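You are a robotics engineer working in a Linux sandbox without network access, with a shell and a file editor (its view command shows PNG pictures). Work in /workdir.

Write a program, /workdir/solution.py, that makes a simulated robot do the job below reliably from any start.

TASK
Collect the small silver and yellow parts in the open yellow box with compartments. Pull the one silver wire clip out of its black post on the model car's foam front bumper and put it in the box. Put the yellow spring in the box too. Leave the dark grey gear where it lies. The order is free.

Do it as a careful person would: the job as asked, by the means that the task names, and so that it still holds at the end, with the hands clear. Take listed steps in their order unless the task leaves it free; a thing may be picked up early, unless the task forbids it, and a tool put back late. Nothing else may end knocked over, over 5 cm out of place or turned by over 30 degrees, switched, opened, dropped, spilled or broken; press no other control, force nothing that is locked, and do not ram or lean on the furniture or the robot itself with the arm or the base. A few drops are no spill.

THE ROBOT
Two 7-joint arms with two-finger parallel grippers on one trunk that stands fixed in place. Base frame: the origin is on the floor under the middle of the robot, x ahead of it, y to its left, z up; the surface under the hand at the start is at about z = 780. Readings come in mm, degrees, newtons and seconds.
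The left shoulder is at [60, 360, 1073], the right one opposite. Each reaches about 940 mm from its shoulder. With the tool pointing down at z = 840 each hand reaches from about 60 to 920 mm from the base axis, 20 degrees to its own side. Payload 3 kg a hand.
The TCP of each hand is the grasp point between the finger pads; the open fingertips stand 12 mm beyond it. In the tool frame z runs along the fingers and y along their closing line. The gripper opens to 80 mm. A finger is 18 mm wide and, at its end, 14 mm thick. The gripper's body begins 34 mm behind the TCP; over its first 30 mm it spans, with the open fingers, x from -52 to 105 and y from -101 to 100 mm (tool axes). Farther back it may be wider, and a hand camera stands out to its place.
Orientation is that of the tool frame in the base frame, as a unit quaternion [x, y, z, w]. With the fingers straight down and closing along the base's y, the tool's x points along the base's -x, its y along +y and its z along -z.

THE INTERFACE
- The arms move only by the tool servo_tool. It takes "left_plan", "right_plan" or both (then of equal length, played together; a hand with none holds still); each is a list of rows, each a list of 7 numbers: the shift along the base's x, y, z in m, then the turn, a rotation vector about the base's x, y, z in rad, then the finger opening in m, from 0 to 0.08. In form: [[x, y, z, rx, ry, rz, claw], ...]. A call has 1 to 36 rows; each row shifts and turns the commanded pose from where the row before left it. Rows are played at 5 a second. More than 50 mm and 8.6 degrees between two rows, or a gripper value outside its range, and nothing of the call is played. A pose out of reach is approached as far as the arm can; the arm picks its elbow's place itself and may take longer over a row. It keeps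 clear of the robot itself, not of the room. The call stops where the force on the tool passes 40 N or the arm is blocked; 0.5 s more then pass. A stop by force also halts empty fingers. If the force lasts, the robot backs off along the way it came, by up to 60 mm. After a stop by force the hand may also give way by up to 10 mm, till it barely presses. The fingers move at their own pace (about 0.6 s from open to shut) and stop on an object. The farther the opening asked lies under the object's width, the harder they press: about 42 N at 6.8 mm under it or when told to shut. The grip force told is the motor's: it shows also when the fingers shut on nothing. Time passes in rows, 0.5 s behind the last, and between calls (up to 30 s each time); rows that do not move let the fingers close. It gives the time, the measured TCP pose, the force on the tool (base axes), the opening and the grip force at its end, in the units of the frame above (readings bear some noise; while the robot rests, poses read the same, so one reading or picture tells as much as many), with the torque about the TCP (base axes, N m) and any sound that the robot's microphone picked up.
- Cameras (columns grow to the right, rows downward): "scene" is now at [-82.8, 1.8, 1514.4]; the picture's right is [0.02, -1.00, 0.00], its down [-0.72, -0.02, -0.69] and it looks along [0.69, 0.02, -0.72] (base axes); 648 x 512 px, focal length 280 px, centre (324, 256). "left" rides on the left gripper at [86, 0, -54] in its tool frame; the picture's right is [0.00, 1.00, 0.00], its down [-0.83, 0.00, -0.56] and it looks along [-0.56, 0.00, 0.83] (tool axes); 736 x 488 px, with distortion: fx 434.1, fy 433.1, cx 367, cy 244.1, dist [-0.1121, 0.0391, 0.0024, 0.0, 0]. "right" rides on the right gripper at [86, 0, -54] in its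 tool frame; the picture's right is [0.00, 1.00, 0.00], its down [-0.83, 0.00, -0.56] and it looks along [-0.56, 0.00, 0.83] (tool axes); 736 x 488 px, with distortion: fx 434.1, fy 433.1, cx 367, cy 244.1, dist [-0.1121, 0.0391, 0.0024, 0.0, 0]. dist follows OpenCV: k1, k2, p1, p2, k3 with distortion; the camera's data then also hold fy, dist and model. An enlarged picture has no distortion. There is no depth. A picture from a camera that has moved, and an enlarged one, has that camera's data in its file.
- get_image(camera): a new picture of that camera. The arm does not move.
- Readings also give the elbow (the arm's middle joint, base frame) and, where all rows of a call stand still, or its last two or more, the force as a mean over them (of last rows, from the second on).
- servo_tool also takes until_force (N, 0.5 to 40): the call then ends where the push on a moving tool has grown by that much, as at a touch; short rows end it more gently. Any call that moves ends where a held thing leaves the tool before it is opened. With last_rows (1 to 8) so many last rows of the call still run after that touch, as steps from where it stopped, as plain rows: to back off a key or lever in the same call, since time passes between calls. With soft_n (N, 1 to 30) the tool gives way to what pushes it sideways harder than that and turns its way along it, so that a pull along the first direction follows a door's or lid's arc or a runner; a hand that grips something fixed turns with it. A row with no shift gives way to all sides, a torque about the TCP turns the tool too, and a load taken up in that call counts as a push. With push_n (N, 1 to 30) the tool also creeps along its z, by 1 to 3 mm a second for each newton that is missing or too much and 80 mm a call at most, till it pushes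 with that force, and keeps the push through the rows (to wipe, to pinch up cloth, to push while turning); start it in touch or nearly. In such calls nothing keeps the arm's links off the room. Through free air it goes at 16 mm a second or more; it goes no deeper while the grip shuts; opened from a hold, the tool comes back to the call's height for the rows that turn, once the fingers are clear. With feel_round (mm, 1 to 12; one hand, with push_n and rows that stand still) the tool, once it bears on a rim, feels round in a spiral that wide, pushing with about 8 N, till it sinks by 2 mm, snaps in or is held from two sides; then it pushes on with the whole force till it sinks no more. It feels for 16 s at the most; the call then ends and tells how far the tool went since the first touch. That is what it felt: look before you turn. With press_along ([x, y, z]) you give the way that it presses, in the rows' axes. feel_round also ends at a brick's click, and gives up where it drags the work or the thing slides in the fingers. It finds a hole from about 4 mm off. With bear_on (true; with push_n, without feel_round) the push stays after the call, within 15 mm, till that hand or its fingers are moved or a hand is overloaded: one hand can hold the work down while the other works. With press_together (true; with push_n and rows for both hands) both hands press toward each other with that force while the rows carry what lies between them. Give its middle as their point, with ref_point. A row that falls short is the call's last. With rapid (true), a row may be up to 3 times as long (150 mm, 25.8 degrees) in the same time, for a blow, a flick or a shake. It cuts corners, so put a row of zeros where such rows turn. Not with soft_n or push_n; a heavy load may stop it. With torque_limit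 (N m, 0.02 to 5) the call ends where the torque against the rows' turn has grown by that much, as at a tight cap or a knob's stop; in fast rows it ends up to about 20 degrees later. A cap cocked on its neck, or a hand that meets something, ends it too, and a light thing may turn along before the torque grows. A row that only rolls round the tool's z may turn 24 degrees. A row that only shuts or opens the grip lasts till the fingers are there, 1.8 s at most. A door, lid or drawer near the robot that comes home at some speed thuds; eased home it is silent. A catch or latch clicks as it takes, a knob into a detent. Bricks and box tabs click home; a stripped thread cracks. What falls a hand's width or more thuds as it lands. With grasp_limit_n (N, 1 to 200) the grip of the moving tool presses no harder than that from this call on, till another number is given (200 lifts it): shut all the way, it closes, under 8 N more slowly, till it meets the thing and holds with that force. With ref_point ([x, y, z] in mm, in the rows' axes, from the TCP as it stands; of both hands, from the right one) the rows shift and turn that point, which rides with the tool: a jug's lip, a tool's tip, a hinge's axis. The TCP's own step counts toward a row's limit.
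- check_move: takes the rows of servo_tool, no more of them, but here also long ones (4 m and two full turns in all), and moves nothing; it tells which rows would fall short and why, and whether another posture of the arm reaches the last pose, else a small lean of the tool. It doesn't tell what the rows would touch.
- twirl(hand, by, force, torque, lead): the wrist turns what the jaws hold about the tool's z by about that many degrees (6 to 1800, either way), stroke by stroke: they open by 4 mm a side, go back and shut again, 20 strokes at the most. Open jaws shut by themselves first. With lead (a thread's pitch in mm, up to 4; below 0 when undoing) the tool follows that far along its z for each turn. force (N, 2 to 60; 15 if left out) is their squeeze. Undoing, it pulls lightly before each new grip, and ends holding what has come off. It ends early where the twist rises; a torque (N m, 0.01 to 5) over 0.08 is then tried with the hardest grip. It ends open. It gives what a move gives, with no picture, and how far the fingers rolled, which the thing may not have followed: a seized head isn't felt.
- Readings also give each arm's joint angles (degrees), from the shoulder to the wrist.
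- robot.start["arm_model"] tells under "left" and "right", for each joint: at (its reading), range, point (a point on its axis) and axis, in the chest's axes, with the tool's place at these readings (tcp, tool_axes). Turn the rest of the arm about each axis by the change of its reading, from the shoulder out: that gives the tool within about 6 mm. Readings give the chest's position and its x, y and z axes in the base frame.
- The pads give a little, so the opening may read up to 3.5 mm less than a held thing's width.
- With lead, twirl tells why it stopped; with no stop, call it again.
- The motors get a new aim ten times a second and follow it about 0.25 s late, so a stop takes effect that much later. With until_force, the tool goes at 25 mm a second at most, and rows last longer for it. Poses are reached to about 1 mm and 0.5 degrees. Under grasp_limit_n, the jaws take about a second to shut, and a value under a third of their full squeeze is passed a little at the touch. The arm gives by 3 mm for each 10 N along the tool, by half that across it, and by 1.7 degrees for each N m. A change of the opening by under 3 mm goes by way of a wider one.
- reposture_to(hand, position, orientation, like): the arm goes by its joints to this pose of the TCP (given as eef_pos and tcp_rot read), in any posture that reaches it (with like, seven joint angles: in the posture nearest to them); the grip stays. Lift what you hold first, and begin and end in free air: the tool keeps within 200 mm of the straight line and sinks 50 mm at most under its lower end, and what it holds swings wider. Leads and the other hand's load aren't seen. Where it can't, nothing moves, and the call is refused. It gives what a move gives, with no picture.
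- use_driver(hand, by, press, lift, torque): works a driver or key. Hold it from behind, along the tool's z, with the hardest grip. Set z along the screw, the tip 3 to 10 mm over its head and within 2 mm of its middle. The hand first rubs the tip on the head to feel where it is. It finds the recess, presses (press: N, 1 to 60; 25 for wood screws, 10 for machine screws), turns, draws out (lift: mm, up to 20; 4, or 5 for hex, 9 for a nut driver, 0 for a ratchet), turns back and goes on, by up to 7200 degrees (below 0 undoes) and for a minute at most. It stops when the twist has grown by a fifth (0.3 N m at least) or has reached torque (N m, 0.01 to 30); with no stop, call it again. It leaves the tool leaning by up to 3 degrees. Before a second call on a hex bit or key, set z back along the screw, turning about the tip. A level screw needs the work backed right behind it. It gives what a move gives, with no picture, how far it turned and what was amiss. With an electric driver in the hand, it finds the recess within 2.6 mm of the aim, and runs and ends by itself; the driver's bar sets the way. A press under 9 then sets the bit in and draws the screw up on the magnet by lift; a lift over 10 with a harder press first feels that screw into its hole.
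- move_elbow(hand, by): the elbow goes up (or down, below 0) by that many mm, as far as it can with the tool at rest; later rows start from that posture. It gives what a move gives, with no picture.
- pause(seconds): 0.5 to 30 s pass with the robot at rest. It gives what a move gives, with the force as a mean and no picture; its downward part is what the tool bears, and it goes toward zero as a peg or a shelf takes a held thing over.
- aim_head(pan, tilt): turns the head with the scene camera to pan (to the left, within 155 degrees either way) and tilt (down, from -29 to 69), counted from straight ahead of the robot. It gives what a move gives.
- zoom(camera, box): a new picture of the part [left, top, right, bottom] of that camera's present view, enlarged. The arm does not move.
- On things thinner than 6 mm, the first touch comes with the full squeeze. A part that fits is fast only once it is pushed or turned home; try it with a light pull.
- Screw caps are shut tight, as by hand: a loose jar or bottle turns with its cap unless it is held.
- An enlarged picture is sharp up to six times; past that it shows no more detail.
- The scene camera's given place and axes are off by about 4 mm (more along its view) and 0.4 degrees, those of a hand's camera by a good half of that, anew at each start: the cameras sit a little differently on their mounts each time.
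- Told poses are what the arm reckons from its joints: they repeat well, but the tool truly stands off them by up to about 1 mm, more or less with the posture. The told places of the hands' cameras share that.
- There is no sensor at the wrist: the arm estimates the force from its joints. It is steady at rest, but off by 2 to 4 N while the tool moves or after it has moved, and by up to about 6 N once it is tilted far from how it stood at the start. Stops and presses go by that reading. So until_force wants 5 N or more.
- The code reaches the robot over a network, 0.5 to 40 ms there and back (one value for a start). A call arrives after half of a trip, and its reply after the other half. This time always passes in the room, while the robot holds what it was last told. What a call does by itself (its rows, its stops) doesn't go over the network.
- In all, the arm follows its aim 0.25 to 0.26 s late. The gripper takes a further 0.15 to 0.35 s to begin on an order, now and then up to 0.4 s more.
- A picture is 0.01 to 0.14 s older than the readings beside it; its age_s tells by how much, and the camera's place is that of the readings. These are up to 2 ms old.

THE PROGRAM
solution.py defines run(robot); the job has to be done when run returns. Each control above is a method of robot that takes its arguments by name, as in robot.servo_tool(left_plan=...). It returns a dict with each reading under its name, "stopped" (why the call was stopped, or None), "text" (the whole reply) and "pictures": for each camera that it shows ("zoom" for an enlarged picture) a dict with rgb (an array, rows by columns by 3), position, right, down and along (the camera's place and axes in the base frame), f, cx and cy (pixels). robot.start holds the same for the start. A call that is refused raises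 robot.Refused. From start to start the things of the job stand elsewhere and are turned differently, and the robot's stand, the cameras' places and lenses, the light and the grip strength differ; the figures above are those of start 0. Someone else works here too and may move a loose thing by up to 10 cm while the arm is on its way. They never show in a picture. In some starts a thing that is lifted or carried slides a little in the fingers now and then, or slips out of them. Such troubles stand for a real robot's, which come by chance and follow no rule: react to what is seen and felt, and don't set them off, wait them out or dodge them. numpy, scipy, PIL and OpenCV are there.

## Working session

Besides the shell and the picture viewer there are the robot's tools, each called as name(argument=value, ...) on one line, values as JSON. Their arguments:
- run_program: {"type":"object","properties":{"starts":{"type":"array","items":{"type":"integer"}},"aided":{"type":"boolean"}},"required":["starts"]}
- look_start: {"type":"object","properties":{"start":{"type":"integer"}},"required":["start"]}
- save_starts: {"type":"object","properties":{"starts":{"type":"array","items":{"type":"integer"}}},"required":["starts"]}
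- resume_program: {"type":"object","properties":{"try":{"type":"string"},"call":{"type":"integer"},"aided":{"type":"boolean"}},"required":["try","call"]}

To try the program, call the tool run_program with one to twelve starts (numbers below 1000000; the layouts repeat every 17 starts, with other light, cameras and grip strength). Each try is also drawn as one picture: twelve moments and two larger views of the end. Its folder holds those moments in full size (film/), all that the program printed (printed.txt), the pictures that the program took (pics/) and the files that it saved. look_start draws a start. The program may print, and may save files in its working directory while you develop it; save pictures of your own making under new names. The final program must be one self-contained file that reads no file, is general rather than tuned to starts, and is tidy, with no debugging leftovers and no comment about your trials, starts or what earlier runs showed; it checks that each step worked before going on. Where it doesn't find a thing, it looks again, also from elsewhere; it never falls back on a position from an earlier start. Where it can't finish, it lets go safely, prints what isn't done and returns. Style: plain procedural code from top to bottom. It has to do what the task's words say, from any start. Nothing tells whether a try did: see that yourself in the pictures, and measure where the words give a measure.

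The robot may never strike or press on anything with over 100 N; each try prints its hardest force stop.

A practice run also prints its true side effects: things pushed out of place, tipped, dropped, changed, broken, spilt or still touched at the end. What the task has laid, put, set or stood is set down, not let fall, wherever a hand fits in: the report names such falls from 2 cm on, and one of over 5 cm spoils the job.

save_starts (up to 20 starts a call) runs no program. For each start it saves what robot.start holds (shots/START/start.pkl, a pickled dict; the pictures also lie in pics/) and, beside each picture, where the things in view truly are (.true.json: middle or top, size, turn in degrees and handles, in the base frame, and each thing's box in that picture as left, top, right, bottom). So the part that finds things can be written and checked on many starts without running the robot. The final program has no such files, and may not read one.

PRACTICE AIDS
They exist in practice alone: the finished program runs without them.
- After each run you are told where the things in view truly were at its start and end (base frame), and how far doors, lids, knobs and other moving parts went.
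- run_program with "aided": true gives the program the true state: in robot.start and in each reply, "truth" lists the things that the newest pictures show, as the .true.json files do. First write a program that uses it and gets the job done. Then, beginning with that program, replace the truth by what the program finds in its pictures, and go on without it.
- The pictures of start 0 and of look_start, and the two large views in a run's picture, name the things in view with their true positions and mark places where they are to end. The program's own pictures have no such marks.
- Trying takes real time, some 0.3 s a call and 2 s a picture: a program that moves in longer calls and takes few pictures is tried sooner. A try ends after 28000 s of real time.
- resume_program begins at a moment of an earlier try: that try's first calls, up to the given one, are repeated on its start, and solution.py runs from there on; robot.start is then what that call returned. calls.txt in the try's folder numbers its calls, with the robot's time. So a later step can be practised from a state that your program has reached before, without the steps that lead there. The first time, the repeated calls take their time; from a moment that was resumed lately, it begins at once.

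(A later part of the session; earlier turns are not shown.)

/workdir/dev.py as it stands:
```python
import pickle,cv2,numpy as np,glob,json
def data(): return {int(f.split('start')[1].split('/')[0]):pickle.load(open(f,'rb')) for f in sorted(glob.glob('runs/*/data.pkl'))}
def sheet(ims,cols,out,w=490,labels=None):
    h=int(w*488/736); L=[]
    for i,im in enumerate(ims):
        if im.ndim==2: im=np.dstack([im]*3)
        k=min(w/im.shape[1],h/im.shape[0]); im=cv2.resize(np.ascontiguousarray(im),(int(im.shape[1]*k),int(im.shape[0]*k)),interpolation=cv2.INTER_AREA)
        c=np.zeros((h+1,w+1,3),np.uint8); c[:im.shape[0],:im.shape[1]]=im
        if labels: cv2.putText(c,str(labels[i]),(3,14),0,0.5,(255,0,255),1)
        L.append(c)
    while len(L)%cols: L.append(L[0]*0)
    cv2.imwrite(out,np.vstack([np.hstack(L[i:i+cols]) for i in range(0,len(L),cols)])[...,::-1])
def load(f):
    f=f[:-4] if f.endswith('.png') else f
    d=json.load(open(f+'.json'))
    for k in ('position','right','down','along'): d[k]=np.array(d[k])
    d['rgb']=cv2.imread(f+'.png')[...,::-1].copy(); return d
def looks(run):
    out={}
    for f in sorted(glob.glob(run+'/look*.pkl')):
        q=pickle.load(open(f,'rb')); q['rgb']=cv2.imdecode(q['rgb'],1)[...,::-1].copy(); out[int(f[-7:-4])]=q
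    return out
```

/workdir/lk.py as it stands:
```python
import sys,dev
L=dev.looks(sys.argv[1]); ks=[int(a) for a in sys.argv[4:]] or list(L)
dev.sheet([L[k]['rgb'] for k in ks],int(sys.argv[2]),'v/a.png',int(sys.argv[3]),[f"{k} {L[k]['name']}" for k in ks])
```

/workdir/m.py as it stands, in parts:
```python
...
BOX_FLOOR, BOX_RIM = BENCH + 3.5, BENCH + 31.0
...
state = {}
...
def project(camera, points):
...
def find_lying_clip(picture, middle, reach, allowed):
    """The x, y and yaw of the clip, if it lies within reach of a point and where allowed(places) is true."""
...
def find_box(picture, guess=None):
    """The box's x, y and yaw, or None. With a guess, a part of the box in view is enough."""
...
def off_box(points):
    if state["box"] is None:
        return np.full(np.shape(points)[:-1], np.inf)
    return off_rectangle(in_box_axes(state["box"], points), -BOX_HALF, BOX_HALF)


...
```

run_program(starts=[0,1,13,15,16], aided=true)

```text
start 0: the program ran to its end; ended at 227 s after 193 calls; force stops 0; side effects: none; picture: runs/015_start0/film.png
truly, at the start (base frame, mm): front left body pad middle [740.0, 187.0, 922.0], turned to -0.0 degrees (shut -12.0, open 12.0); body clip middle [736.0, 187.0, 912.0], turned -90.0 degrees; parts tray middle [382.0, 7.0, 795.0], turned -89.0 degrees; shock spring middle [470.0, -110.0, 802.0], turned -90.0 degrees; rear left body pad middle [700.0, -284.0, 955.0], turned to -0.0 degrees (shut -12.0, open 12.0); rear left wheel nut middle [650.0, -226.0, 880.0], turned -90.0 degrees; rear left wheel hub middle [662.0, -226.0, 880.0], turned to 0.0 degrees (shut 0.0, open 360.0); rear left wheel middle [672.0, -226.0, 880.0], turned -90.0 degrees; rear left tyre warmer middle [671.0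, -226.0, 879.0], turned -90.0 degrees; black battery plug middle [738.0, -54.0, 888.0], turned -90.0 degrees; black battery lead middle [786.0, -31.0, 923.0]; left battery strap middle [753.0, -115.0, 881.0], turned to -0.0 degrees (shut 0.0, open 100.0); motor fan rotor middle [729.0, 0.0, 876.0], turned to 0.0 degrees (shut 0.0, open 360.0); dusting brush middle [680.0, 390.0, 791.0], turned -4.0 degrees; battery pack middle [753.0, -120.0, 867.0], turned -90.0 degrees; front left wheel nut middle [650.0, 104.0, 880.0], turned -90.0 degrees
truly, at the end (base frame, mm): front left body pad middle [740.0, 187.0, 922.0], turned to 0.2 degrees (shut -12.0, open 12.0); body clip middle [704.0, 300.0, 787.0], turned -109.0 degrees; parts tray middle [382.0, 7.0, 795.0], turned -89.0 degrees; shock spring middle [401.0, 14.0, 806.0], turned -29.0 degrees; hex driver middle [647.0, -534.0, 792.0], turned 4.0 degrees; hex driver middle [650.0, -502.0, 792.0], turned 1.0 degrees; wheel wrench middle [610.0, -610.0, 793.0], turned -6.0 degrees; hex driver middle [653.0, -470.0, 792.0], turned -2.0 degrees; sponge middle [660.0, 510.0, 796.0]; microfibre cloth middle [411.0, 829.0, 783.0], its own corners [[234.0, 987.0, 783.0], [255.0, 664.0, 784.0], [578.0, 678.0, 783.0], [557.0, 1000.0, 785.0]], 100% lying open; pliers middle [661.0, -678.0, 788.0], turned 5.0 degrees
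truly, parts that move: front left body pad turns from -12 (shut) to 12 (open) degrees: -0 at the start, -0 to 0.2 on the way, 0.2 at the end; rear left body pad turns from -12 (shut) to 12 (open) degrees: -0 at the start, -0 to -0 on the way, -0 at the end; rear left wheel hub turns from 0 (shut) to 360 (open) degrees: 0 at the start, 0 to 0 on the way, 0 at the end; left battery strap turns from 0 (shut) to 100 (open) degrees: -0 at the start, -0 to -0 on the way, -0 at the end; motor fan rotor turns from 0 (shut) to 360 (open) degrees: 0 at the start, 0 to 0 on the way, 0 at the end; front left wheel hub turns from 0 (shut) to 360 (open) degrees: -0 at the start, -0 to -0 on the way, -0 at the end; front left steering knuckle turns from -18 (shut) to 18 (open) degrees: 0 at the start, 0 to 0 on the way, 0 at the end; middle body pad turns from -4 (shut) to 44 (open) degrees: -0 at the start, -0 to -0 on the way, -0 at the end
clip False
spring True

start 1: the program ran to its end; ended at 235 s after 225 calls; force stops 0; side effects: none; picture: runs/015_start1/film.png
truly, at the start (base frame, mm): front left body pad middle [840.0, 87.0, 922.0], turned to -0.0 degrees (shut -12.0, open 12.0); body clip middle [836.0, 87.0, 912.0], turned -90.0 degrees; parts tray middle [479.0, 201.0, 795.0], turned 88.0 degrees; shock spring middle [570.0, -210.0, 802.0], turned -90.0 degrees; rear left body pad middle [800.0, -384.0, 955.0], turned to -0.0 degrees (shut -12.0, open 12.0); rear left wheel nut middle [750.0, -326.0, 880.0], turned -90.0 degrees; rear left wheel hub middle [762.0, -326.0, 880.0], turned to 0.0 degrees (shut 0.0, open 360.0); rear left wheel middle [772.0, -326.0, 880.0], turned -90.0 degrees; rear left tyre warmer middle [772.0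, -326.0, 879.0], turned -90.0 degrees; black battery plug middle [839.0, -154.0, 888.0], turned -90.0 degrees; left battery strap middle [854.0, -215.0, 881.0], turned to -0.0 degrees (shut 0.0, open 100.0); black battery lead middle [886.0, -131.0, 923.0]; battery pack middle [854.0, -220.0, 867.0], turned -90.0 degrees; socket screw middle [491.0, 225.0, 786.0], turned -111.0 degrees; socket screw middle [507.0, 172.0, 786.0], turned 154.0 degrees; socket screw middle [489.0, 257.0, 786.0], turned 103.0 degrees
truly, at the end (base frame, mm): front left body pad middle [840.0, 87.0, 922.0], turned to -2.6 degrees (shut -12.0, open 12.0); body clip middle [761.0, 46.0, 784.0], turned -142.0 degrees; parts tray middle [479.0, 201.0, 795.0], turned 88.0 degrees; shock spring middle [510.0, 234.0, 797.0], turned 74.0 degrees; microfibre cloth middle [511.0, 729.0, 783.0], its own corners [[334.0, 887.0, 783.0], [355.0, 564.0, 784.0], [677.0, 578.0, 783.0], [657.0, 900.0, 785.0]], 100% lying open; pinion gear middle [510.0, -310.0, 787.0], turned -90.0 degrees; socket screw middle [431.0, 253.0, 786.0], turned 93.0 degrees; socket screw middle [489.0, 257.0, 786.0], turned 103.0 degrees; hex driver middle [750.0, -602.0, 792.0], turned 1.0 degrees; hex driver middle [753.0, -570.0, 792.0], turned -2.0 degrees; hex driver middle [747.0, -634.0, 792.0], turned 4.0 degrees
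truly, parts that move: front left body pad turns from -12 (shut) to 12 (open) degrees: -0 at the start, -2.6 to -0 on the way, -2.6 at the end; rear left body pad turns from -12 (shut) to 12 (open) degrees: -0 at the start, -0 to -0 on the way, -0 at the end; rear left wheel hub turns from 0 (shut) to 360 (open) degrees: 0 at the start, 0 to 0 on the way, 0 at the end; left battery strap turns from 0 (shut) to 100 (open) degrees: -0 at the start, -0 to -0 on the way, -0 at the end; motor fan rotor turns from 0 (shut) to 360 (open) degrees: 0 at the start, 0 to 0 on the way, 0 at the end; front left wheel hub turns from 0 (shut) to 360 (open) degrees: -0 at the start, -0 to -0 on the way, -0 at the end; front left steering knuckle turns from -18 (shut) to 18 (open) degrees: 0 at the start, 0 to 0 on the way, 0 at the end; middle body pad turns from -4 (shut) to 44 (open) degrees: -0 at the start, -0 to -0 on the way, -0 at the end
clip True
spring True

start 13: the program ran to its end; ended at 133 s after 106 calls; force stops 0; side effects: none; picture: runs/015_start13/film.png
truly, at the start (base frame, mm): front left body pad middle [840.0, 137.0, 922.0], turned to -0.0 degrees (shut -12.0, open 12.0); body clip middle [836.0, 137.0, 912.0], turned -90.0 degrees; parts tray middle [488.0, 160.0, 795.0], turned 118.0 degrees; shock spring middle [570.0, -160.0, 802.0], turned -90.0 degrees; rear left body pad middle [800.0, -334.0, 955.0], turned to -0.0 degrees (shut -12.0, open 12.0); socket screw middle [486.0, 186.0, 786.0], turned -81.0 degrees; socket screw middle [468.0, 213.0, 786.0], turned 134.0 degrees; socket screw middle [527.0, 149.0, 786.0], turned -176.0 degrees; rear left wheel nut middle [750.0, -276.0, 880.0], turned -90.0 degrees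; rear left wheel hub middle [761.0, -276.0, 880.0], turned to 0.0 degrees (shut 0.0, open 360.0); rear left wheel middle [772.0, -276.0, 880.0], turned -90.0 degrees; rear left tyre warmer middle [771.0, -276.0, 879.0], turned -90.0 degrees; socket screw middle [487.0, 92.0, 786.0], turned -131.0 degrees; black battery plug middle [838.0, -104.0, 888.0], turned -90.0 degrees; left battery strap middle [853.0, -165.0, 881.0], turned to -0.0 degrees (shut 0.0, open 100.0); black battery lead middle [886.0, -81.0, 923.0]
truly, at the end (base frame, mm): front left body pad middle [840.0, 137.0, 922.0], turned to 3.7 degrees (shut -12.0, open 12.0); body clip middle [506.0, 193.0, 785.0], turned -155.0 degrees; parts tray middle [488.0, 160.0, 795.0], turned 118.0 degrees; shock spring middle [469.0, 145.0, 806.0], turned -2.0 degrees; microfibre cloth middle [511.0, 779.0, 783.0], its own corners [[334.0, 937.0, 783.0], [355.0, 614.0, 784.0], [678.0, 628.0, 783.0], [657.0, 950.0, 785.0]], 100% lying open; hex driver middle [747.0, -584.0, 792.0], turned 4.0 degrees; hex driver middle [750.0, -552.0, 792.0], turned 1.0 degrees; pinion gear middle [510.0, -260.0, 787.0], turned -90.0 degrees; hex driver middle [753.0, -520.0, 792.0], turned -2.0 degrees
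truly, parts that move: front left body pad turns from -12 (shut) to 12 (open) degrees: -0 at the start, -0 to 3.7 on the way, 3.7 at the end; rear left body pad turns from -12 (shut) to 12 (open) degrees: -0 at the start, -0 to -0 on the way, -0 at the end; rear left wheel hub turns from 0 (shut) to 360 (open) degrees: 0 at the start, 0 to 0 on the way, 0 at the end; left battery strap turns from 0 (shut) to 100 (open) degrees: -0 at the start, -0 to -0 on the way, -0 at the end; motor fan rotor turns from 0 (shut) to 360 (open) degrees: 0 at the start, 0 to 0 on the way, 0 at the end; front left wheel hub turns from 0 (shut) to 360 (open) degrees: -0 at the start, -0 to -0 on the way, -0 at the end; front left steering knuckle turns from -18 (shut) to 18 (open) degrees: 0 at the start, 0 to 0 on the way, 0 at the end; car power button slides from 0 (shut) to 2 (open) mm: -0 at the start, -0 to -0 on the way, -0 at the end
clip True
spring True

start 15: the program ran to its end; ended at 209 s after 196 calls; force stops 0; side effects: none; picture: runs/015_start15/film.png
truly, at the start (base frame, mm): front left body pad middle [790.0, 137.0, 922.0], turned to -0.0 degrees (shut -12.0, open 12.0); body clip middle [786.0, 137.0, 912.0], turned -90.0 degrees; parts tray middle [389.0, 187.0, 795.0], turned -39.0 degrees; shock spring middle [520.0, -160.0, 802.0], turned -90.0 degrees; front left wheel nut middle [700.0, 54.0, 880.0], turned -90.0 degrees; rear left wheel nut middle [700.0, -276.0, 880.0], turned -90.0 degrees; front left wheel hub middle [712.0, 54.0, 880.0], turned to -0.0 degrees (shut 0.0, open 360.0); rear left wheel hub middle [711.0, -276.0, 880.0], turned to 0.0 degrees (shut 0.0, open 360.0); front left wheel middle [722.0, 54.0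, 880.0], turned -90.0 degrees; rear left wheel middle [722.0, -276.0, 880.0], turned -90.0 degrees; front left tyre warmer middle [722.0, 54.0, 879.0], turned -90.0 degrees; black battery plug middle [788.0, -104.0, 888.0], turned -90.0 degrees; front left steering knuckle middle [732.0, 54.0, 882.0], turned to 0.0 degrees (shut -18.0, open 18.0); rear left tyre warmer middle [721.0, -276.0, 879.0], turned -90.0 degrees; motor fan rotor middle [779.0, -50.0, 876.0], turned to 0.0 degrees (shut 0.0, open 360.0); socket screw middle [459.0, 194.0, 786.0], turned -34.0 degrees
truly, at the end (base frame, mm): front left body pad middle [790.0, 137.0, 922.0], turned to 1.9 degrees (shut -12.0, open 12.0); body clip middle [729.0, 210.0, 787.0], turned -6.0 degrees; parts tray middle [389.0, 187.0, 795.0], turned -39.0 degrees; shock spring middle [396.0, 206.0, 806.0], turned -69.0 degrees; microfibre cloth middle [461.0, 779.0, 783.0], its own corners [[284.0, 937.0, 783.0], [305.0, 614.0, 784.0], [628.0, 628.0, 783.0], [607.0, 950.0, 785.0]], 100% lying open; hex driver middle [697.0, -584.0, 792.0], turned 4.0 degrees; hex driver middle [700.0, -552.0, 792.0], turned 1.0 degrees; hex driver middle [703.0, -520.0, 792.0], turned -2.0 degrees; wheel wrench middle [660.0, -660.0, 793.0], turned -6.0 degrees; pinion gear middle [460.0, -260.0, 787.0], turned -90.0 degrees; socket screw middle [364.0, 249.0, 786.0], turned 72.0 degrees; socket screw middle [417.0, 233.0, 786.0], turned 143.0 degrees; sponge middle [710.0, 460.0, 796.0]
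truly, parts that move: front left body pad turns from -12 (shut) to 12 (open) degrees: -0 at the start, -0 to 2 on the way, 1.9 at the end; front left wheel hub turns from 0 (shut) to 360 (open) degrees: -0 at the start, -0 to -0 on the way, -0 at the end; rear left wheel hub turns from 0 (shut) to 360 (open) degrees: 0 at the start, 0 to 0 on the way, 0 at the end; front left steering knuckle turns from -18 (shut) to 18 (open) degrees: 0 at the start, 0 to 0 on the way, 0 at the end; motor fan rotor turns from 0 (shut) to 360 (open) degrees: 0 at the start, 0 to 0 on the way, 0 at the end; middle body pad turns from -4 (shut) to 44 (open) degrees: -0 at the start, -0 to -0 on the way, -0 at the end; car power button slides from 0 (shut) to 2 (open) mm: -0 at the start, -0 to -0 on the way, -0 at the end; front right body pad turns from -12 (shut) to 12 (open) degrees: -0 at the start, -0 to -0 on the way, -0 at the end
clip False
spring True

start 16: the program ran to its end; ended at 132 s after 101 calls; force stops 0; side effects: none; picture: runs/015_start16/film.png
truly, at the start (base frame, mm): front left body pad middle [790.0, 87.0, 922.0], turned to -0.0 degrees (shut -12.0, open 12.0); body clip middle [786.0, 87.0, 912.0], turned -90.0 degrees; parts tray middle [361.0, -12.0, 795.0], turned -80.0 degrees; shock spring middle [520.0, -210.0, 802.0], turned -90.0 degrees; rear left body pad middle [750.0, -384.0, 955.0], turned to -0.0 degrees (shut -12.0, open 12.0); rear left wheel nut middle [700.0, -326.0, 880.0], turned -90.0 degrees; rear left wheel hub middle [711.0, -326.0, 880.0], turned to 0.0 degrees (shut 0.0, open 360.0); rear left wheel middle [722.0, -326.0, 880.0], turned -90.0 degrees; rear left tyre warmer middle [721.0, -326.0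, 879.0], turned -90.0 degrees; left battery strap middle [803.0, -215.0, 881.0], turned to -0.0 degrees (shut 0.0, open 100.0); black battery plug middle [788.0, -154.0, 888.0], turned -90.0 degrees; battery pack middle [803.0, -220.0, 867.0], turned -90.0 degrees; black battery lead middle [836.0, -131.0, 923.0]; motor fan rotor middle [779.0, -100.0, 876.0], turned to 0.0 degrees (shut 0.0, open 360.0); front left wheel nut middle [700.0, 4.0, 880.0], turned -90.0 degrees; front left wheel hub middle [712.0, 4.0, 880.0], turned to -0.0 degrees (shut 0.0, open 360.0)
truly, at the end (base frame, mm): front left body pad middle [790.0, 87.0, 922.0], turned to -2.6 degrees (shut -12.0, open 12.0); body clip middle [337.0, -48.0, 785.0], turned -170.0 degrees; parts tray middle [361.0, -12.0, 795.0], turned -80.0 degrees; shock spring middle [380.0, -4.0, 806.0], turned -20.0 degrees; microfibre cloth middle [461.0, 729.0, 783.0], its own corners [[284.0, 887.0, 783.0], [305.0, 564.0, 784.0], [628.0, 578.0, 783.0], [607.0, 900.0, 785.0]], 100% lying open; pinion gear middle [460.0, -310.0, 787.0], turned -90.0 degrees; hex driver middle [703.0, -570.0, 792.0], turned -2.0 degrees; hex driver middle [700.0, -602.0, 792.0], turned 1.0 degrees; hex driver middle [697.0, -634.0, 792.0], turned 4.0 degrees; wheel wrench middle [660.0, -710.0, 793.0], turned -6.0 degrees; rear left wheel nut middle [700.0, -326.0, 880.0], turned -90.0 degrees
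truly, parts that move: front left body pad turns from -12 (shut) to 12 (open) degrees: -0 at the start, -2.6 to -0 on the way, -2.6 at the end; rear left body pad turns from -12 (shut) to 12 (open) degrees: -0 at the start, -0 to -0 on the way, -0 at the end; rear left wheel hub turns from 0 (shut) to 360 (open) degrees: 0 at the start, 0 to 0 on the way, 0 at the end; left battery strap turns from 0 (shut) to 100 (open) degrees: -0 at the start, -0 to -0 on the way, -0 at the end; motor fan rotor turns from 0 (shut) to 360 (open) degrees: 0 at the start, 0 to 0 on the way, 0 at the end; front left wheel hub turns from 0 (shut) to 360 (open) degrees: -0 at the start, -0 to -0 on the way, -0 at the end; front left steering knuckle turns from -18 (shut) to 18 (open) degrees: 0 at the start, 0 to 0 on the way, 0 at the end; middle body pad turns from -4 (shut) to 44 (open) degrees: -0 at the start, -0 to -0 on the way, -0 at the end
clip True
spring True
```

```bash
cd /workdir; cut -c1-260 runs/015_start0/log.txt | head -90
```

```text
#1 t3.0 l n10 [380.1, 559.8, 1079.9] F [0.3, -1.5, 0.0] w 80.0 0.0 q7 -25.5   
#2 t7.4 r n17 [380.0, -560.5, 1080.0] F [1.2, -0.2, 0.8] w 80.0 0.1 q7 -17.4   
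  look scene 5
  fit_wheel -> [645.2 110.5 880. ] 0.0s
  fit_wheel -> [ 639.5 -215.8  880. ] 0.0s
  find_car -> {'hub': array([645.2, 110.5, 880. ]), 'yaw': np.float64(-1.009706135836019)} 0.9s
  look scene 6
  find_box -> [377.5  15.9 270.4] 0.1s
#8 t13.7 l n20 [404.8, -13.9, 994.6] F [0.5, 1.2, -0.7] w 80.0 0.1 q7 5.5   {'pinion gear': ([410.0, -210.0, 787.0], -90.0, 0, [780.0, 795.0])}
  look left 10
  find_box -> [381.3   7.1 271.3] 0.1s
  look_into_box -> pic 10.9s
#11 t18.1 l n13 [526.7, 143.1, 1023.0] F [-0.5, -0.8, -0.2] w 80.0 0.1 q7 27.8   
  look left 13
  fit_wheel -> [649.8 104.2 880. ] 0.0s
#14 t21.3 l n5 [526.7, 142.8, 1023.1] F [-0.2, -0.8, -0.3] w 24.5 0.0 q7 27.7   
#15 t23.1 l n6 [699.9, 126.3, 993.3] F [-0.9, -0.6, 0.5] w 24.5 0.1 q7 29.2   {'model race car': ([796.0, -47.0, 949.0], -90.0, 0, [853.0, 1046.0])}
  look left 17
#18 t25.6 l n4 [701.3, 247.0, 992.7] F [-0.3, -1.9, 0.3] w 24.5 0.0 q7 15.4   
  look left 20
#21 t27.7 l n3 [709.7, 186.4, 954.2] F [0.3, 0.6, -0.6] w 24.5 0.1 q7 24.7   
  look left 23
  fit_loop -> [726.6 187.2 912.3] 0.2s
#24 t29.7 l n1 [713.9, 188.3, 949.1] F [-1.0, -1.1, 0.7] w 24.5 0.1 q7 23.5   
#25 t31.6 l n7 [720.5, 187.1, 917.5] F [0.7, -1.4, 0.5] w 24.5 0.1 q7 25.5   
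#26 t34.4 l n5 [720.4, 187.0, 917.6] F [0.3, -1.1, 0.7] w 8.6 22.8 q7 25.5   
#27 t35.9 l n5 [711.9, 186.8, 918.0] F [0.3, -0.4, -0.2] w 8.6 22.9 q7 25.9  ['heard: pop'] {'body clip': ([728.0, 187.0, 912.0], -90.0, 91, [909.0, 916.0])}
#28 t37.4 l n5 [703.2, 187.7, 917.6] F [1.1, -0.7, -0.3] w 8.6 23.2 q7 25.7   {'body clip': ([719.0, 188.0, 912.0], -90.0, 91, [908.0, 916.0])}
#29 t38.9 l n5 [695.1, 187.9, 917.4] F [1.4, -1.1, 0.1] w 8.6 22.8 q7 25.9   {'body clip': ([711.0, 188.0, 912.0], -90.0, 91, [908.0, 916.0])}
#30 t40.5 l n5 [685.8, 186.9, 917.7] F [0.6, 0.4, 0.1] w 8.6 22.6 q7 26.8   {'body clip': ([702.0, 187.0, 912.0], -90.0, 91, [909.0, 916.0])}
#31 t41.8 l n4 [671.5, 198.9, 932.6] F [1.0, -2.2, -1.7] w 8.6 22.8 q7 25.2   {'body clip': ([687.0, 199.0, 927.0], -90.0, 91, [923.0, 931.0])}
#32 t43.2 l n7 [610.3, 201.8, 933.7] F [-1.4, -1.0, 0.5] w 0.0 31.5 q7 25.7 stopped in row 5 (left hand): the held thing left the tool; the commanded pose is now the measured one  {'body clip': ([704.0, 300.0, 787.0], -109.0, 112, [778.0, 796.0])}
  pull_clip -> True 24.6s
#34 t44.8 l n2 [612.1, 200.3, 988.6] F [-0.5, -0.6, -0.8] w 0.0 32.9 q7 22.2   
#35 t47.9 l n13 [408.5, -21.8, 994.3] F [0.8, 0.9, 0.5] w 0.0 32.5 q7 6.7   
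  look left 37
  find_box -> [381.5   7.  271.3] 0.1s
  look_into_box -> pic 11.7s
  clip_in_box -> False 0.6s
#39 t50.8 l n2 [434.0, -46.4, 994.7] F [-0.9, 0.6, 0.4] w 0.0 32.3 q7 8.1   
  look left 41
  find_box -> [381.6   7.3 271.2] 0.1s
  look_into_box -> pic 5.0s
  clip_in_box -> False 0.6s
#43 t55.5 l n11 [648.8, 190.8, 991.1] F [0.4, -0.6, 0.6] w 0.0 32.7 q7 5.0   
  look left 45
  clip_on_bench -> [706.3 301.8 156. ] 0.8s
  plan_grasp -> None 0.1s
#47 t60.3 l n11 [408.6, -21.6, 994.8] F [1.7, 0.6, 0.0] w 0.0 32.8 q7 7.1   
  look left 49
  find_box -> [381.7   7.1 271.3] 0.1s
  look_into_box -> pic 6.4s
  clip_in_box -> False 0.6s
#51 t63.2 l n2 [434.7, -46.6, 994.6] F [-0.3, 0.4, 0.0] w 0.0 32.6 q7 8.3   
  look left 53
  find_box -> [381.7   7.1 271.3] 0.1s
  look_into_box -> pic 4.6s
  clip_in_box -> False 0.7s
#55 t68.6 l n14 [669.6, 297.9, 991.5] F [-0.5, 0.2, -0.9] w 0.0 32.7 q7 3.9   
  look left 57
  clip_on_bench -> [705.4 300.6 162. ] 1.4s
  plan_grasp -> None 0.2s
#59 t74.0 l n14 [408.9, -22.8, 994.1] F [0.5, 0.9, -0.7] w 0.0 32.6 q7 7.4   
  look left 61
  find_box -> [381.5   7.3 271.5] 0.1s
  look_into_box -> pic 7.4s
  clip_in_box -> False 0.6s
#63 t77.0 l n2 [434.7, -45.2, 994.6] F [-0.3, 0.5, 0.8] w 0.0 33.0 q7 8.6   
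  look left 65
  find_box -> [381.3   7.2 271.1] 0.1s
  look_into_box -> pic 4.3s
  clip_in_box -> False 0.7s
#67 t82.3 l n14 [669.5, 296.8, 991.4] F [0.5, -0.5, -1.2] w 0.0 32.3 q7 4.1   
  look left 69
  clip_on_bench -> [705.8 300.2 162. ] 0.8s
  plan_grasp -> None 0.2s
#71 t87.7 l n14 [408.3, -22.1, 994.4] F [0.9, -0.1, -0.5] w 0.0 32.5 q7 7.3   
  look left 73
  find_box -> [381.6   7.  271.1] 0.1s
  look_into_box -> pic 7.0s
  clip_in_box -> False 0.7s
#75 t90.8 l n2 [433.6, -46.8, 994.0] F [-0.5, 0.8, 0.0] w 0.0 31.8 q7 8.6   
  look left 77
  find_box -> [381.7   7.1 271.2] 0.1s
  look_into_box -> pic 5.3s
  clip_in_box -> False 0.8s
#79 t96.3 l n14 [669.6, 296.3, 991.8] F [-0.7, -0.8, 0.0] w 0.0 32.4 q7 3.6   
  look left 81
  clip_on_bench -> [705.4 300.6 162. ] 0.7s
  plan_grasp -> None 0.1s
```

```bash
cd /workdir; for s in 1 15; do echo == $s; cut -c1-260 runs/015_start$s/log.txt | sed -n '18,60p'; done
```

```text
== 1
  look left 17
#18 t24.3 l n5 [797.6, 146.5, 992.4] F [-0.9, -1.0, 1.5] w 24.0 0.1 q7 20.9   
  look left 20
#21 t26.4 l n3 [806.1, 85.4, 953.5] F [-0.1, 0.9, 3.9] w 24.0 0.0 q7 25.6   
  look left 23
  fit_loop -> [825.4  86.  912.4] 0.2s
#24 t28.4 l n1 [812.4, 86.4, 949.6] F [-1.7, -0.2, 3.2] w 24.0 0.0 q7 25.3   
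#25 t30.4 l n7 [820.0, 85.3, 918.0] F [1.7, 0.4, 3.4] w 24.0 0.0 q7 25.2   
#26 t33.1 l n5 [820.1, 85.7, 918.0] F [0.9, 0.6, 3.7] w 8.6 20.3 q7 24.9   {'body clip': ([836.0, 87.0, 912.0], -90.0, 90, [908.0, 916.0])}
#27 t34.6 l n5 [811.7, 85.4, 918.1] F [1.1, 0.3, 2.0] w 8.6 20.1 q7 25.4  ['heard: pop'] {'body clip': ([828.0, 87.0, 912.0], -90.0, 90, [908.0, 916.0])}
#28 t36.1 l n5 [802.9, 85.5, 918.0] F [2.0, 0.2, 1.7] w 8.6 19.7 q7 25.9   {'body clip': ([819.0, 87.0, 912.0], -90.0, 90, [908.0, 916.0])}
#29 t37.6 l n5 [794.5, 85.3, 917.7] F [0.7, 1.6, 3.3] w 8.6 19.9 q7 26.6   {'body clip': ([810.0, 87.0, 912.0], -90.0, 90, [908.0, 916.0])}
#30 t39.2 l n5 [785.9, 85.5, 917.6] F [1.5, -0.9, 2.7] w 8.6 20.0 q7 26.8   {'body clip': ([802.0, 87.0, 912.0], -90.0, 90, [908.0, 916.0])}
#31 t40.5 l n4 [771.0, 97.6, 932.5] F [2.5, -0.3, 0.6] w 8.6 19.7 q7 26.5   {'body clip': ([787.0, 99.0, 927.0], -90.0, 90, [923.0, 931.0])}
#32 t42.3 l n7 [659.7, 97.3, 932.8] F [-1.5, 1.6, 1.7] w 0.0 26.4 q7 33.2 stopped in row 7 (left hand): the held thing left the tool; the commanded pose is now the measured one ['heard: thud'] {'body clip': ([761.0, 46.0, 784.0], -142.0, 81, [776.0, 791.0])}
  pull_clip -> True 25.0s
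#34 t44.9 l n10 [516.2, 186.4, 995.5] F [-0.4, 0.4, 2.7] w 0.0 0.0 q7 1.1   
  look left 36
  find_box -> [477.8 200.   87.6] 0.1s
  look_into_box -> pic 6.3s
  clip_in_box -> False 0.7s
#38 t47.9 l n2 [492.0, 213.5, 993.7] F [1.3, 0.1, 2.0] w 0.0 0.0 q7 0.7   
  look left 40
  find_box -> [477.6 200.1  87.6] 0.1s
  look_into_box -> pic 6.3s
  clip_in_box -> False 0.6s
  check left hand would fall short: row 4 (row 4: the arm is stretched; short by 10.0 mm and 0.0 degrees; no clear posture reaches the last pose from here; it does with the tool turned by [9.0, -27.0, -10.0] degrees about the base axes)
#43 t52.1 l n8 [685.1, 86.4, 1002.5] F [-0.8, 1.4, 1.5] w 0.0 0.1 q7 2.9   
  look left 45
  clip_on_bench -> [759.7  44.5 300. ] 0.7s
  plan_grasp -> None 0.1s
#47 t56.0 l n7 [515.4, 185.7, 994.6] F [-0.8, 0.1, 2.8] w 0.0 0.1 q7 1.2   
  look left 49
  find_box -> [478.  200.   87.6] 0.1s
  look_into_box -> pic 6.0s
  clip_in_box -> False 0.7s
#51 t59.1 l n2 [491.8, 213.2, 994.7] F [-0.1, -0.6, 2.3] w 0.0 0.0 q7 0.8   
  look left 53
  find_box -> [477.7 200.1  87.7] 0.1s
  look_into_box -> pic 5.2s
  clip_in_box -> False 0.8s
  check left hand would fall short: row 4, 5 (row 4: the arm is stretched; short by 29.0 mm and 1.0 degrees; no clear posture reaches the last pose from here)
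  check left hand would fall short: row 4 (row 4: the arm is stretched; short by 39.0 mm and 2.0 degrees; no clear posture reaches the last pose from here; it does with the tool turned by [10.0, -28.0, -6.0] degrees about the base axes)
== 15
  look left 17
#18 t23.6 l n4 [747.6, 196.9, 993.4] F [0.4, -1.8, -1.6] w 24.0 0.1 q7 19.7   
  look left 20
#21 t25.7 l n3 [757.2, 137.4, 953.9] F [0.9, -1.1, -1.2] w 24.0 0.0 q7 26.1   
  look left 23
  fit_loop -> [776.1 136.8 912.6] 0.2s
#24 t27.7 l n1 [762.9, 136.4, 948.8] F [0.2, -2.7, -1.7] w 24.0 0.1 q7 25.7   
#25 t29.6 l n7 [769.8, 136.8, 918.1] F [1.0, -1.5, -1.6] w 24.0 0.1 q7 26.0   
#26 t32.5 l n5 [769.7, 136.4, 918.1] F [1.6, -2.7, -2.7] w 8.5 22.0 q7 26.1   {'body clip': ([786.0, 137.0, 912.0], -90.0, 90, [908.0, 916.0])}
#27 t34.0 l n5 [760.9, 136.5, 918.3] F [0.9, -1.1, -1.7] w 8.5 22.2 q7 26.5  ['heard: pop'] {'body clip': ([777.0, 137.0, 913.0], -90.0, 89, [908.0, 917.0])}
#28 t35.5 l n5 [753.1, 136.9, 918.1] F [-0.1, -0.7, -2.1] w 8.5 22.4 q7 26.8   {'body clip': ([769.0, 137.0, 912.0], -90.0, 89, [908.0, 916.0])}
#29 t37.0 l n5 [744.7, 137.1, 917.9] F [1.6, -1.3, -1.6] w 8.5 21.4 q7 26.9   {'body clip': ([761.0, 137.0, 912.0], -90.0, 89, [908.0, 916.0])}
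#30 t38.5 l n5 [735.4, 136.9, 918.1] F [0.6, -1.3, -1.2] w 8.5 22.4 q7 27.7   {'body clip': ([752.0, 137.0, 912.0], -90.0, 89, [908.0, 916.0])}
#31 t39.8 l n4 [720.5, 148.6, 933.0] F [1.2, -1.8, -1.9] w 8.5 22.3 q7 26.7   {'body clip': ([737.0, 149.0, 927.0], -90.0, 89, [923.0, 931.0])}
#32 t41.6 l n7 [620.9, 147.5, 934.1] F [1.0, -0.9, -0.9] w 0.0 29.2 q7 31.1 stopped in row 7 (left hand): the held thing left the tool; the commanded pose is now the measured one ['heard: thud'] {'body clip': ([729.0, 210.0, 787.0], -6.0, 112, [778.0, 796.0])}
  pull_clip -> True 25.1s
#34 t44.1 l n10 [424.4, 169.5, 994.3] F [1.5, -2.1, -0.8] w 0.0 0.0 q7 -0.4   
  look left 36
  find_box -> [388.2 186.8 321.1] 0.1s
  look_into_box -> pic 8.1s
  clip_in_box -> False 0.6s
#38 t46.9 l n2 [460.0, 174.2, 994.9] F [-0.4, -1.0, -2.1] w 0.0 0.0 q7 0.9   
  look left 40
  find_box -> [388.  186.7 321.1] 0.1s
  look_into_box -> pic 5.8s
  clip_in_box -> False 0.6s
#42 t50.8 l n7 [658.4, 133.8, 991.0] F [0.8, -2.0, -1.3] w 0.0 0.2 q7 3.3   
  look left 44
  clip_on_bench -> None 0.8s
  check left hand would fall short: row 1 (row 1: the arm is stretched; short by 9.0 mm and 0.0 degrees; no clear posture reaches the last pose from here; it does with the tool turned by [11.0, -26.0, -10.0] degrees about the base axes)
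#47 t53.7 l n3 [705.7, 139.1, 1001.9] F [1.8, -1.6, -1.7] w 0.0 0.0 q7 3.6   
  look left 49
  clip_on_bench -> [730.2 211.1 270. ] 0.7s
  plan_grasp -> None 0.1s
#51 t58.3 l n10 [423.4, 168.5, 994.8] F [1.7, -0.4, -1.9] w 0.0 0.1 q7 -0.6   
  look left 53
  find_box -> [388.4 186.9 321.1] 0.1s
  look_into_box -> pic 6.6s
  clip_in_box -> False 0.7s
#55 t61.2 l n2 [460.1, 174.5, 994.4] F [0.6, -1.7, -0.6] w 0.0 0.0 q7 0.7   
  look left 57
  find_box -> [388.2 186.8 321.1] 0.2s
  look_into_box -> pic 4.9s
```

```bash
cd /workdir; for r in 008_start0 009_start1 009_start4 015_start13 015_start16; do echo == $r; cut -c1-300 runs/$r/log.txt | grep -A9 'heard: pop' | tail -7; done; echo; cut -c1-300 runs/015_start1/log.txt | grep -n -B8 -A1 'clip_in_box -> True'; grep -n -A32 'def pull_clip' src_v1/p5_task.py
```

```text
== 008_start0
#31 t43.7 l n5 [686.1, 187.4, 917.8] F [1.1, -2.1, -0.6] w 8.6 21.9 q7 26.1   {'body clip': ([702.0, 187.0, 912.0], -91.0, 89, [908.0, 916.0])}
#32 t45.1 l n4 [670.9, 199.6, 932.5] F [0.5, -2.0, -0.6] w 8.6 22.4 q7 24.4   {'body clip': ([687.0, 199.0, 927.0], -91.0, 89, [923.0, 931.0])}
#33 t47.2 l n8 [506.6, 202.5, 933.1] F [2.0, -1.4, -1.0] w 8.6 22.3 q7 25.2   {'body clip': ([523.0, 202.0, 927.0], -91.0, 89, [923.0, 931.0])}
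  pull_clip -> True 32.2s
  plan_spot -> (array([339.2, -37. , 797. ]), np.float64(1.21035751999068)) 0.9s
#35 t50.0 l n10 [338.1, -36.8, 879.8] F [1.3, 0.0, -0.2] w 8.6 21.8 q7 64.1   {'body clip': ([353.0, -36.0, 871.0], -88.0, 77, [864.0, 878.0])}
  look left 37
== 009_start1
#31 t41.3 l n5 [785.7, 85.6, 917.6] F [0.7, 1.4, 1.5] w 8.6 20.0 q7 27.3   {'body clip': ([802.0, 87.0, 913.0], -89.0, 90, [909.0, 916.0])}
#32 t42.6 l n4 [770.9, 97.4, 932.2] F [0.4, 0.3, -0.9] w 8.6 19.8 q7 26.7   {'body clip': ([787.0, 99.0, 927.0], -89.0, 90, [923.0, 931.0])}
#33 t44.7 l n8 [605.7, 97.0, 932.6] F [1.8, 1.1, 1.1] w 8.6 20.0 q7 36.2   {'body clip': ([622.0, 98.0, 927.0], -89.0, 90, [924.0, 931.0])}
  pull_clip -> True 28.3s
  plan_spot -> (array([500.3, 242.4, 802. ]), np.float64(-2.399651886809721)) 1.4s
#35 t47.2 l n7 [503.3, 237.0, 881.0] F [-0.5, 0.3, 3.2] w 0.0 22.1 q7 13.5 stopped in row 7 (left hand): the held thing left the tool; the commanded pose is now the measured one  {'body clip': ([525.0, 263.0, 788.0], -69.0, 112, [779.0, 797.0])}
  put_in_box -> None 4.8s
== 009_start4
#31 t45.0 l n5 [736.5, 187.4, 917.4] F [1.3, 0.6, 0.4] w 8.6 16.7 q7 23.0   {'body clip': ([753.0, 187.0, 912.0], -91.0, 91, [908.0, 916.0])}
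#32 t46.4 l n4 [721.4, 198.7, 932.4] F [1.3, -1.7, 1.5] w 8.6 17.2 q7 22.0   {'body clip': ([738.0, 198.0, 928.0], -91.0, 91, [924.0, 931.0])}
#33 t48.5 l n8 [555.7, 199.3, 931.8] F [2.0, -0.2, 2.9] w 8.6 17.3 q7 27.8   {'body clip': ([572.0, 199.0, 927.0], -91.0, 91, [923.0, 931.0])}
  pull_clip -> True 31.7s
  plan_spot -> (array([ 386.2, -146. ,  802. ]), np.float64(-92.3211618319171)) 1.4s
#35 t52.9 l n19 [397.9, -124.0, 882.8] F [-0.2, -1.4, 1.3] w 0.0 0.6 q7 -18.3 stopped in row 18 (left hand): the held thing left the tool; the commanded pose is now the measured one  {'body clip': ([273.0, -100.0, 785.0], 170.0, 81, [777.0, 792.0])}
  put_in_box -> None 9.4s
== 015_start13
#30 t39.1 l n5 [785.7, 137.5, 917.2] F [-0.3, 0.1, -0.2] w 8.9 19.1 q7 23.2   {'body clip': ([802.0, 138.0, 913.0], -90.0, 89, [908.0, 917.0])}
#31 t40.4 l n4 [770.5, 150.0, 932.0] F [0.0, 1.3, 0.5] w 8.9 20.1 q7 22.4   {'body clip': ([787.0, 150.0, 927.0], -90.0, 89, [923.0, 931.0])}
#32 t42.4 l n7 [640.7, 150.0, 932.4] F [-0.8, 0.3, -0.3] w 8.9 19.1 q7 28.3   {'body clip': ([657.0, 150.0, 928.0], -90.0, 89, [923.0, 932.0])}
  pull_clip -> True 25.5s
  plan_spot -> (array([495.8, 207.3, 804.5]), np.float64(-61.82774174891263)) 1.2s
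#34 t45.9 l n13 [496.0, 207.8, 874.3] F [0.3, 0.0, 0.4] w 8.9 19.0 q7 -39.9   {'body clip': ([503.0, 195.0, 867.0], -152.0, 77, [859.0, 874.0])}
  look left 36
== 015_start16
#32 t47.4 l n5 [736.8, 85.9, 917.5] F [2.7, -3.1, 0.0] w 9.1 7.1 q7 33.5   {'body clip': ([753.0, 86.0, 912.0], -90.0, 92, [908.0, 917.0])}
#33 t48.7 l n4 [721.6, 97.9, 932.2] F [2.0, -2.0, -2.6] w 9.1 7.4 q7 33.1   {'body clip': ([737.0, 98.0, 927.0], -90.0, 92, [922.0, 931.0])}
#34 t50.7 l n7 [592.1, 98.1, 932.1] F [3.0, -2.3, -0.9] w 9.1 7.6 q7 40.5   {'body clip': ([608.0, 99.0, 927.0], -90.0, 92, [923.0, 932.0])}
  pull_clip -> True 24.8s
  plan_spot -> (array([333.8, -35.4, 804.5]), np.float64(-80.25958462052691)) 0.9s
#36 t55.0 l n17 [333.5, -35.8, 874.6] F [2.1, -1.1, -2.7] w 9.1 8.1 q7 -16.8   {'body clip': ([336.0, -50.0, 866.0], -170.0, 80, [860.0, 873.0])}
  look left 38

162-  look left 147
163-  find_box -> [477.9 199.9  87.6] 0.1s
164-  look_into_box -> pic 6.8s
165-  clip_in_box -> False 0.8s
166-#149 t143.9 l n2 [492.1, 213.6, 995.4] F [0.3, -0.1, 1.7] w 0.0 0.0 q7 0.7   
167-  look left 151
168-  find_box -> [477.8 200.2  87.6] 0.2s
169-  look_into_box -> pic 4.9s
170:  clip_in_box -> True 0.7s
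171-#152 t146.8 l n1 [492.3, 213.5, 999.7] F [-0.7, 1.0, 2.5] w 0.0 0.1 q7 0.7   
214:def pull_clip(hand, loop):
215-    """Pinch the loop lightly from both sides and draw the clip out along its leg."""
216-    yaw = state["car"]["yaw"]
217-    axes, grip = turned(yaw), tool(yaw, CLIP_PITCH)
218-    grasp = loop - grip.apply(CLIP_GRIP)
219-    back = grip.apply([0, 0, -32])
220-    move(hand, grasp + back, yaw, CLIP_PITCH)
221-    holding = move(hand, grasp, yaw, CLIP_PITCH, 5, until_force=8)
222-    if holding:
223-        set_fingers(hand, 0, grasp_limit_n=CLIP_SQUEEZE)
224-        at_rest = push(hand)
225-    for _ in range(4):
226-        holding = holding and 6.5 < gap(hand) < 11 and np.linalg.norm(push(hand) - at_rest) < 6
227-        if holding:
228-            shift(hand, axes.apply([-8.5, 0, 0]), 3)
229-    if holding and gap(hand) > 0.4 and np.linalg.norm(push(hand) - at_rest) < 6:
230-        shift(hand, axes.apply([-15, 12, 15]), 10)
231-        shift(hand, axes.apply([-165, 0, 0]), 35)
232-        return True
233-    set_fingers(hand, 20)
234-    shift(hand, 2 * back, 10)
235-    return False
236-
237-
238-def collect_clip():
239-    hand = "left"
240-    state["car"] = search_scene(find_car)
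241-    if state["car"] is None or look_into_box(hand) is None:
242-        return False
243-    loop = locate_clip(hand)
244-    if loop is None or not pull_clip(hand, loop):
245-        return False
246-    load = {"outline": patch_of(-31, 0, 6), "tips": 2, "feel": 0, "release": 15, "least": 0.4}
```

```bash
cd /workdir; grep -l 'left the tool' runs/*/log.txt runs/*/printed.txt runs/*/calls.txt 2>/dev/null; grep -h -B1 'left the tool' runs/*/log.txt | cut -c1-330; cat runs/015_start0/calls.txt | sed -n 24,34p | cut -c1-400
```

```text
runs/008_start2/log.txt
runs/009_start1/log.txt
runs/009_start4/log.txt
runs/015_start0/log.txt
runs/015_start1/log.txt
runs/015_start15/log.txt
runs/009_start1/printed.txt
runs/009_start4/printed.txt
runs/010_start4/printed.txt
runs/012_start11/printed.txt
runs/012_start13/printed.txt
runs/012_start14/printed.txt
runs/013_start11/printed.txt
#58 t84.3 r n7 [520.2, -159.9, 822.8] F [-0.4, 0.7, 0.4] w 40.0 0.1 q7 2.3   
#59 t86.5 r n5 [520.3, -159.9, 823.0] F [-0.7, 0.8, 0.2] w 20.2 13.1 q7 2.3 stopped in row 1 (right hand): the held thing left the tool; the commanded pose is now the measured one  {'shock spring': ([520.0, -161.0, 803.0], -97.0, 0, [780.0, 825.0])}
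--
  plan_spot -> (array([500.3, 242.4, 802. ]), np.float64(-2.399651886809721)) 1.4s
#35 t47.2 l n7 [503.3, 237.0, 881.0] F [-0.5, 0.3, 3.2] w 0.0 22.1 q7 13.5 stopped in row 7 (left hand): the held thing left the tool; the commanded pose is now the measured one  {'body clip': ([525.0, 263.0, 788.0], -69.0, 112, [779.0, 797.0])}
--
  plan_spot -> (array([451.7, 200.7, 826. ]), np.float64(87.60204678364425)) 0.5s
#56 t74.8 r n15 [467.8, 147.5, 879.8] F [-0.6, 0.7, 0.3] w 0.0 1.8 q7 -17.1 stopped in row 13 (right hand): the held thing left the tool; the commanded pose is now the measured one  {'shock spring': ([514.0, -51.0, 790.0], 29.0, 90, [780.0, 800.0])}
--
  plan_spot -> (array([ 386.2, -146. ,  802. ]), np.float64(-92.3211618319171)) 1.4s
#35 t52.9 l n19 [397.9, -124.0, 882.8] F [-0.2, -1.4, 1.3] w 0.0 0.6 q7 -18.3 stopped in row 18 (left hand): the held thing left the tool; the commanded pose is now the measured one  {'body clip': ([273.0, -100.0, 785.0], 170.0, 81, [777.0, 792.0])}
--
#31 t41.8 l n4 [671.5, 198.9, 932.6] F [1.0, -2.2, -1.7] w 8.6 22.8 q7 25.2   {'body clip': ([687.0, 199.0, 927.0], -90.0, 91, [923.0, 931.0])}
#32 t43.2 l n7 [610.3, 201.8, 933.7] F [-1.4, -1.0, 0.5] w 0.0 31.5 q7 25.7 stopped in row 5 (left hand): the held thing left the tool; the commanded pose is now the measured one  {'body clip': ([704.0, 300.0, 787.0], -109.0, 112, [778.0, 796.0])}
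--
#31 t40.5 l n4 [771.0, 97.6, 932.5] F [2.5, -0.3, 0.6] w 8.6 19.7 q7 26.5   {'body clip': ([787.0, 99.0, 927.0], -90.0, 90, [923.0, 931.0])}
#32 t42.3 l n7 [659.7, 97.3, 932.8] F [-1.5, 1.6, 1.7] w 0.0 26.4 q7 33.2 stopped in row 7 (left hand): the held thing left the tool; the commanded pose is now the measured one ['heard: thud'] {'body clip': ([761.0, 46.0, 784.0], -142.0, 81, [776.0, 791.0])}
--
#171 t168.6 r n5 [569.2, -209.9, 823.6] F [-0.1, -1.0, 3.7] w 22.1 13.9 q7 1.8   {'shock spring': ([570.0, -209.0, 803.0], -91.0, 1, [780.0, 825.0])}
#172 t170.6 r n4 [568.8, -209.8, 874.8] F [-0.6, -0.2, -0.7] w 0.0 17.8 q7 2.0 stopped in row 4 (right hand): the held thing left the tool; the commanded pose is now the measured one  {'shock spring': ([584.0, -255.0, 790.0], 157.0, 90, [775.0, 806.0])}
--
#31 t39.8 l n4 [720.5, 148.6, 933.0] F [1.2, -1.8, -1.9] w 8.5 22.3 q7 26.7   {'body clip': ([737.0, 149.0, 927.0], -90.0, 89, [923.0, 931.0])}
#32 t41.6 l n7 [620.9, 147.5, 934.1] F [1.0, -0.9, -0.9] w 0.0 29.2 q7 31.1 stopped in row 7 (left hand): the held thing left the tool; the commanded pose is now the measured one ['heard: thud'] {'body clip': ([729.0, 210.0, 787.0], -6.0, 112, [778.0, 796.0])}
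24 29.7 s servo_tool
25 31.6 s servo_tool
26 34.4 s servo_tool
27 35.9 s servo_tool
28 37.4 s servo_tool
29 38.9 s servo_tool
30 40.5 s servo_tool
31 41.8 s servo_tool
32 43.2 s servo_tool
33 43.2 s check_move
34 44.8 s servo_tool
```

```bash
cd /workdir; cp solution.py v/sol_keep.py; cat > solution.py <<'E'
import numpy as np
def run(robot):
    def show(out):
        c=[t for t in out.get('truth',[]) if t['name']=='body clip']
        print(out['clock'],out['left_eef_pos'],out['left_width'],out['left_grasp_force'],out.get('stopped'),[(t['centre'],t.get('yaw'),t.get('tilt')) for t in c])
    show(robot.start)
    for i in range(14):
        out=robot.servo_tool(left_plan=[[-0.005,0,0,0,0,0,0]]*2); show(out)
        if out['left_width']<0.3: break
E
```

```text
(no output)
```

resume_program(try="015_start0", call=31, aided=true)

```text
start 0: the program ran to its end; ended at 45 s after 3 calls; force stops 0; side effects: none; picture: runs/016_start0/film.png
truly, at the start (base frame, mm): front left body pad middle [740.0, 187.0, 922.0], turned to -0.0 degrees (shut -12.0, open 12.0); body clip middle [736.0, 187.0, 912.0], turned -90.0 degrees; parts tray middle [382.0, 7.0, 795.0], turned -89.0 degrees; shock spring middle [470.0, -110.0, 802.0], turned -90.0 degrees; rear left body pad middle [700.0, -284.0, 955.0], turned to -0.0 degrees (shut -12.0, open 12.0); rear left wheel nut middle [650.0, -226.0, 880.0], turned -90.0 degrees; rear left wheel hub middle [662.0, -226.0, 880.0], turned to 0.0 degrees (shut 0.0, open 360.0); rear left wheel middle [672.0, -226.0, 880.0], turned -90.0 degrees; rear left tyre warmer middle [671.0, -226.0, 879.0], turned -90.0 degrees; black battery plug middle [738.0, -54.0, 888.0], turned -90.0 degrees; black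 battery lead middle [786.0, -31.0, 923.0]; left battery strap middle [753.0, -115.0, 881.0], turned to -0.0 degrees (shut 0.0, open 100.0); motor fan rotor middle [729.0, 0.0, 876.0], turned to 0.0 degrees (shut 0.0, open 360.0); dusting brush middle [680.0, 390.0, 791.0], turned -4.0 degrees; battery pack middle [753.0, -120.0, 867.0], turned -90.0 degrees; front left wheel nut middle [650.0, 104.0, 880.0], turned -90.0 degrees
truly, at the end (base frame, mm): front left body pad middle [740.0, 187.0, 922.0], turned to 0.2 degrees (shut -12.0, open 12.0); body clip middle [678.0, 243.0, 787.0], turned 20.0 degrees; parts tray middle [382.0, 7.0, 795.0], turned -89.0 degrees; shock spring middle [470.0, -110.0, 802.0], turned -90.0 degrees; front left wheel nut middle [650.0, 104.0, 880.0], turned -90.0 degrees; front left wheel hub middle [662.0, 104.0, 880.0], turned to -0.0 degrees (shut 0.0, open 360.0); front left wheel middle [672.0, 104.0, 880.0], turned -90.0 degrees; front left tyre warmer middle [672.0, 104.0, 879.0], turned -90.0 degrees; plastic shaving middle [726.0, 221.0, 784.0], turned -140.0 degrees; middle body pad middle [801.0, 99.0, 943.0], turned to -0.0 degrees (shut -4.0, open 44.0); motor fan rotor middle [729.0, 0.0, 876.0], turned to 0.0 degrees (shut 0.0, open 360.0); dusting brush middle [680.0, 390.0, 791.0], turned -4.0 degrees; model race car middle [796.0, -47.0, 949.0], turned -90.0 degrees; front left warmer lead middle [791.0, 31.0, 787.0]; black battery lead middle [786.0, -31.0, 923.0]; red battery lead middle [825.0, -43.0, 911.0]
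truly, parts that move: front left body pad turns from -12 (shut) to 12 (open) degrees: -0 at the start, -0 to 0.2 on the way, 0.2 at the end; rear left body pad turns from -12 (shut) to 12 (open) degrees: -0 at the start, -0 to -0 on the way, -0 at the end; rear left wheel hub turns from 0 (shut) to 360 (open) degrees: 0 at the start, 0 to 0 on the way, 0 at the end; left battery strap turns from 0 (shut) to 100 (open) degrees: -0 at the start, -0 to -0 on the way, -0 at the end; motor fan rotor turns from 0 (shut) to 360 (open) degrees: 0 at the start, 0 to 0 on the way, 0 at the end; front left wheel hub turns from 0 (shut) to 360 (open) degrees: -0 at the start, -0 to -0 on the way, -0 at the end; front left steering knuckle turns from -18 (shut) to 18 (open) degrees: 0 at the start, 0 to 0 on the way, 0 at the end; middle body pad turns from -4 (shut) to 44 (open) degrees: -0 at the start, -0 to -0 on the way, -0 at the end
41.8 [671.7, 198.9, 932.5] 8.6 22.8 None [([687.0, 199.0, 927.0], -90.0, 91)]
42.7 [661.4, 199.5, 932.3] 8.6 22.8 None [([677.0, 200.0, 927.0], -90.0, 91)]
43.6 [651.4, 199.4, 932.5] 8.6 23.3 None [([667.0, 199.0, 927.0], -90.0, 91)]
44.8 [642.3, 199.6, 932.2] 0.0 31.4 stopped in row 2 (left hand): the held thing left the tool; the commanded pose is now the measured one [([678.0, 243.0, 787.0], 20.0, 112)]
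```

```bash
cd /workdir; python3 lk.py runs/015_start1 2 760 151 45; python3 - <<'E'
import dev,m
from m import *
L=dev.looks('runs/015_start1'); p=L[151]; state['box']=find_box(p)
print(find_lying_clip(p,np.r_[state['box'][:2],BOX_FLOOR],95,lambda q: off_box(q)==0), state['box'])
f=find_lying_clip(p,np.r_[state['box'][:2],BOX_FLOOR],95,lambda q: off_box(q)==0)
if f is not None: print(project(p,[*f[:2],785]))
E
```

```text
None [477.80302155 200.17342471  87.6392629 ]
```

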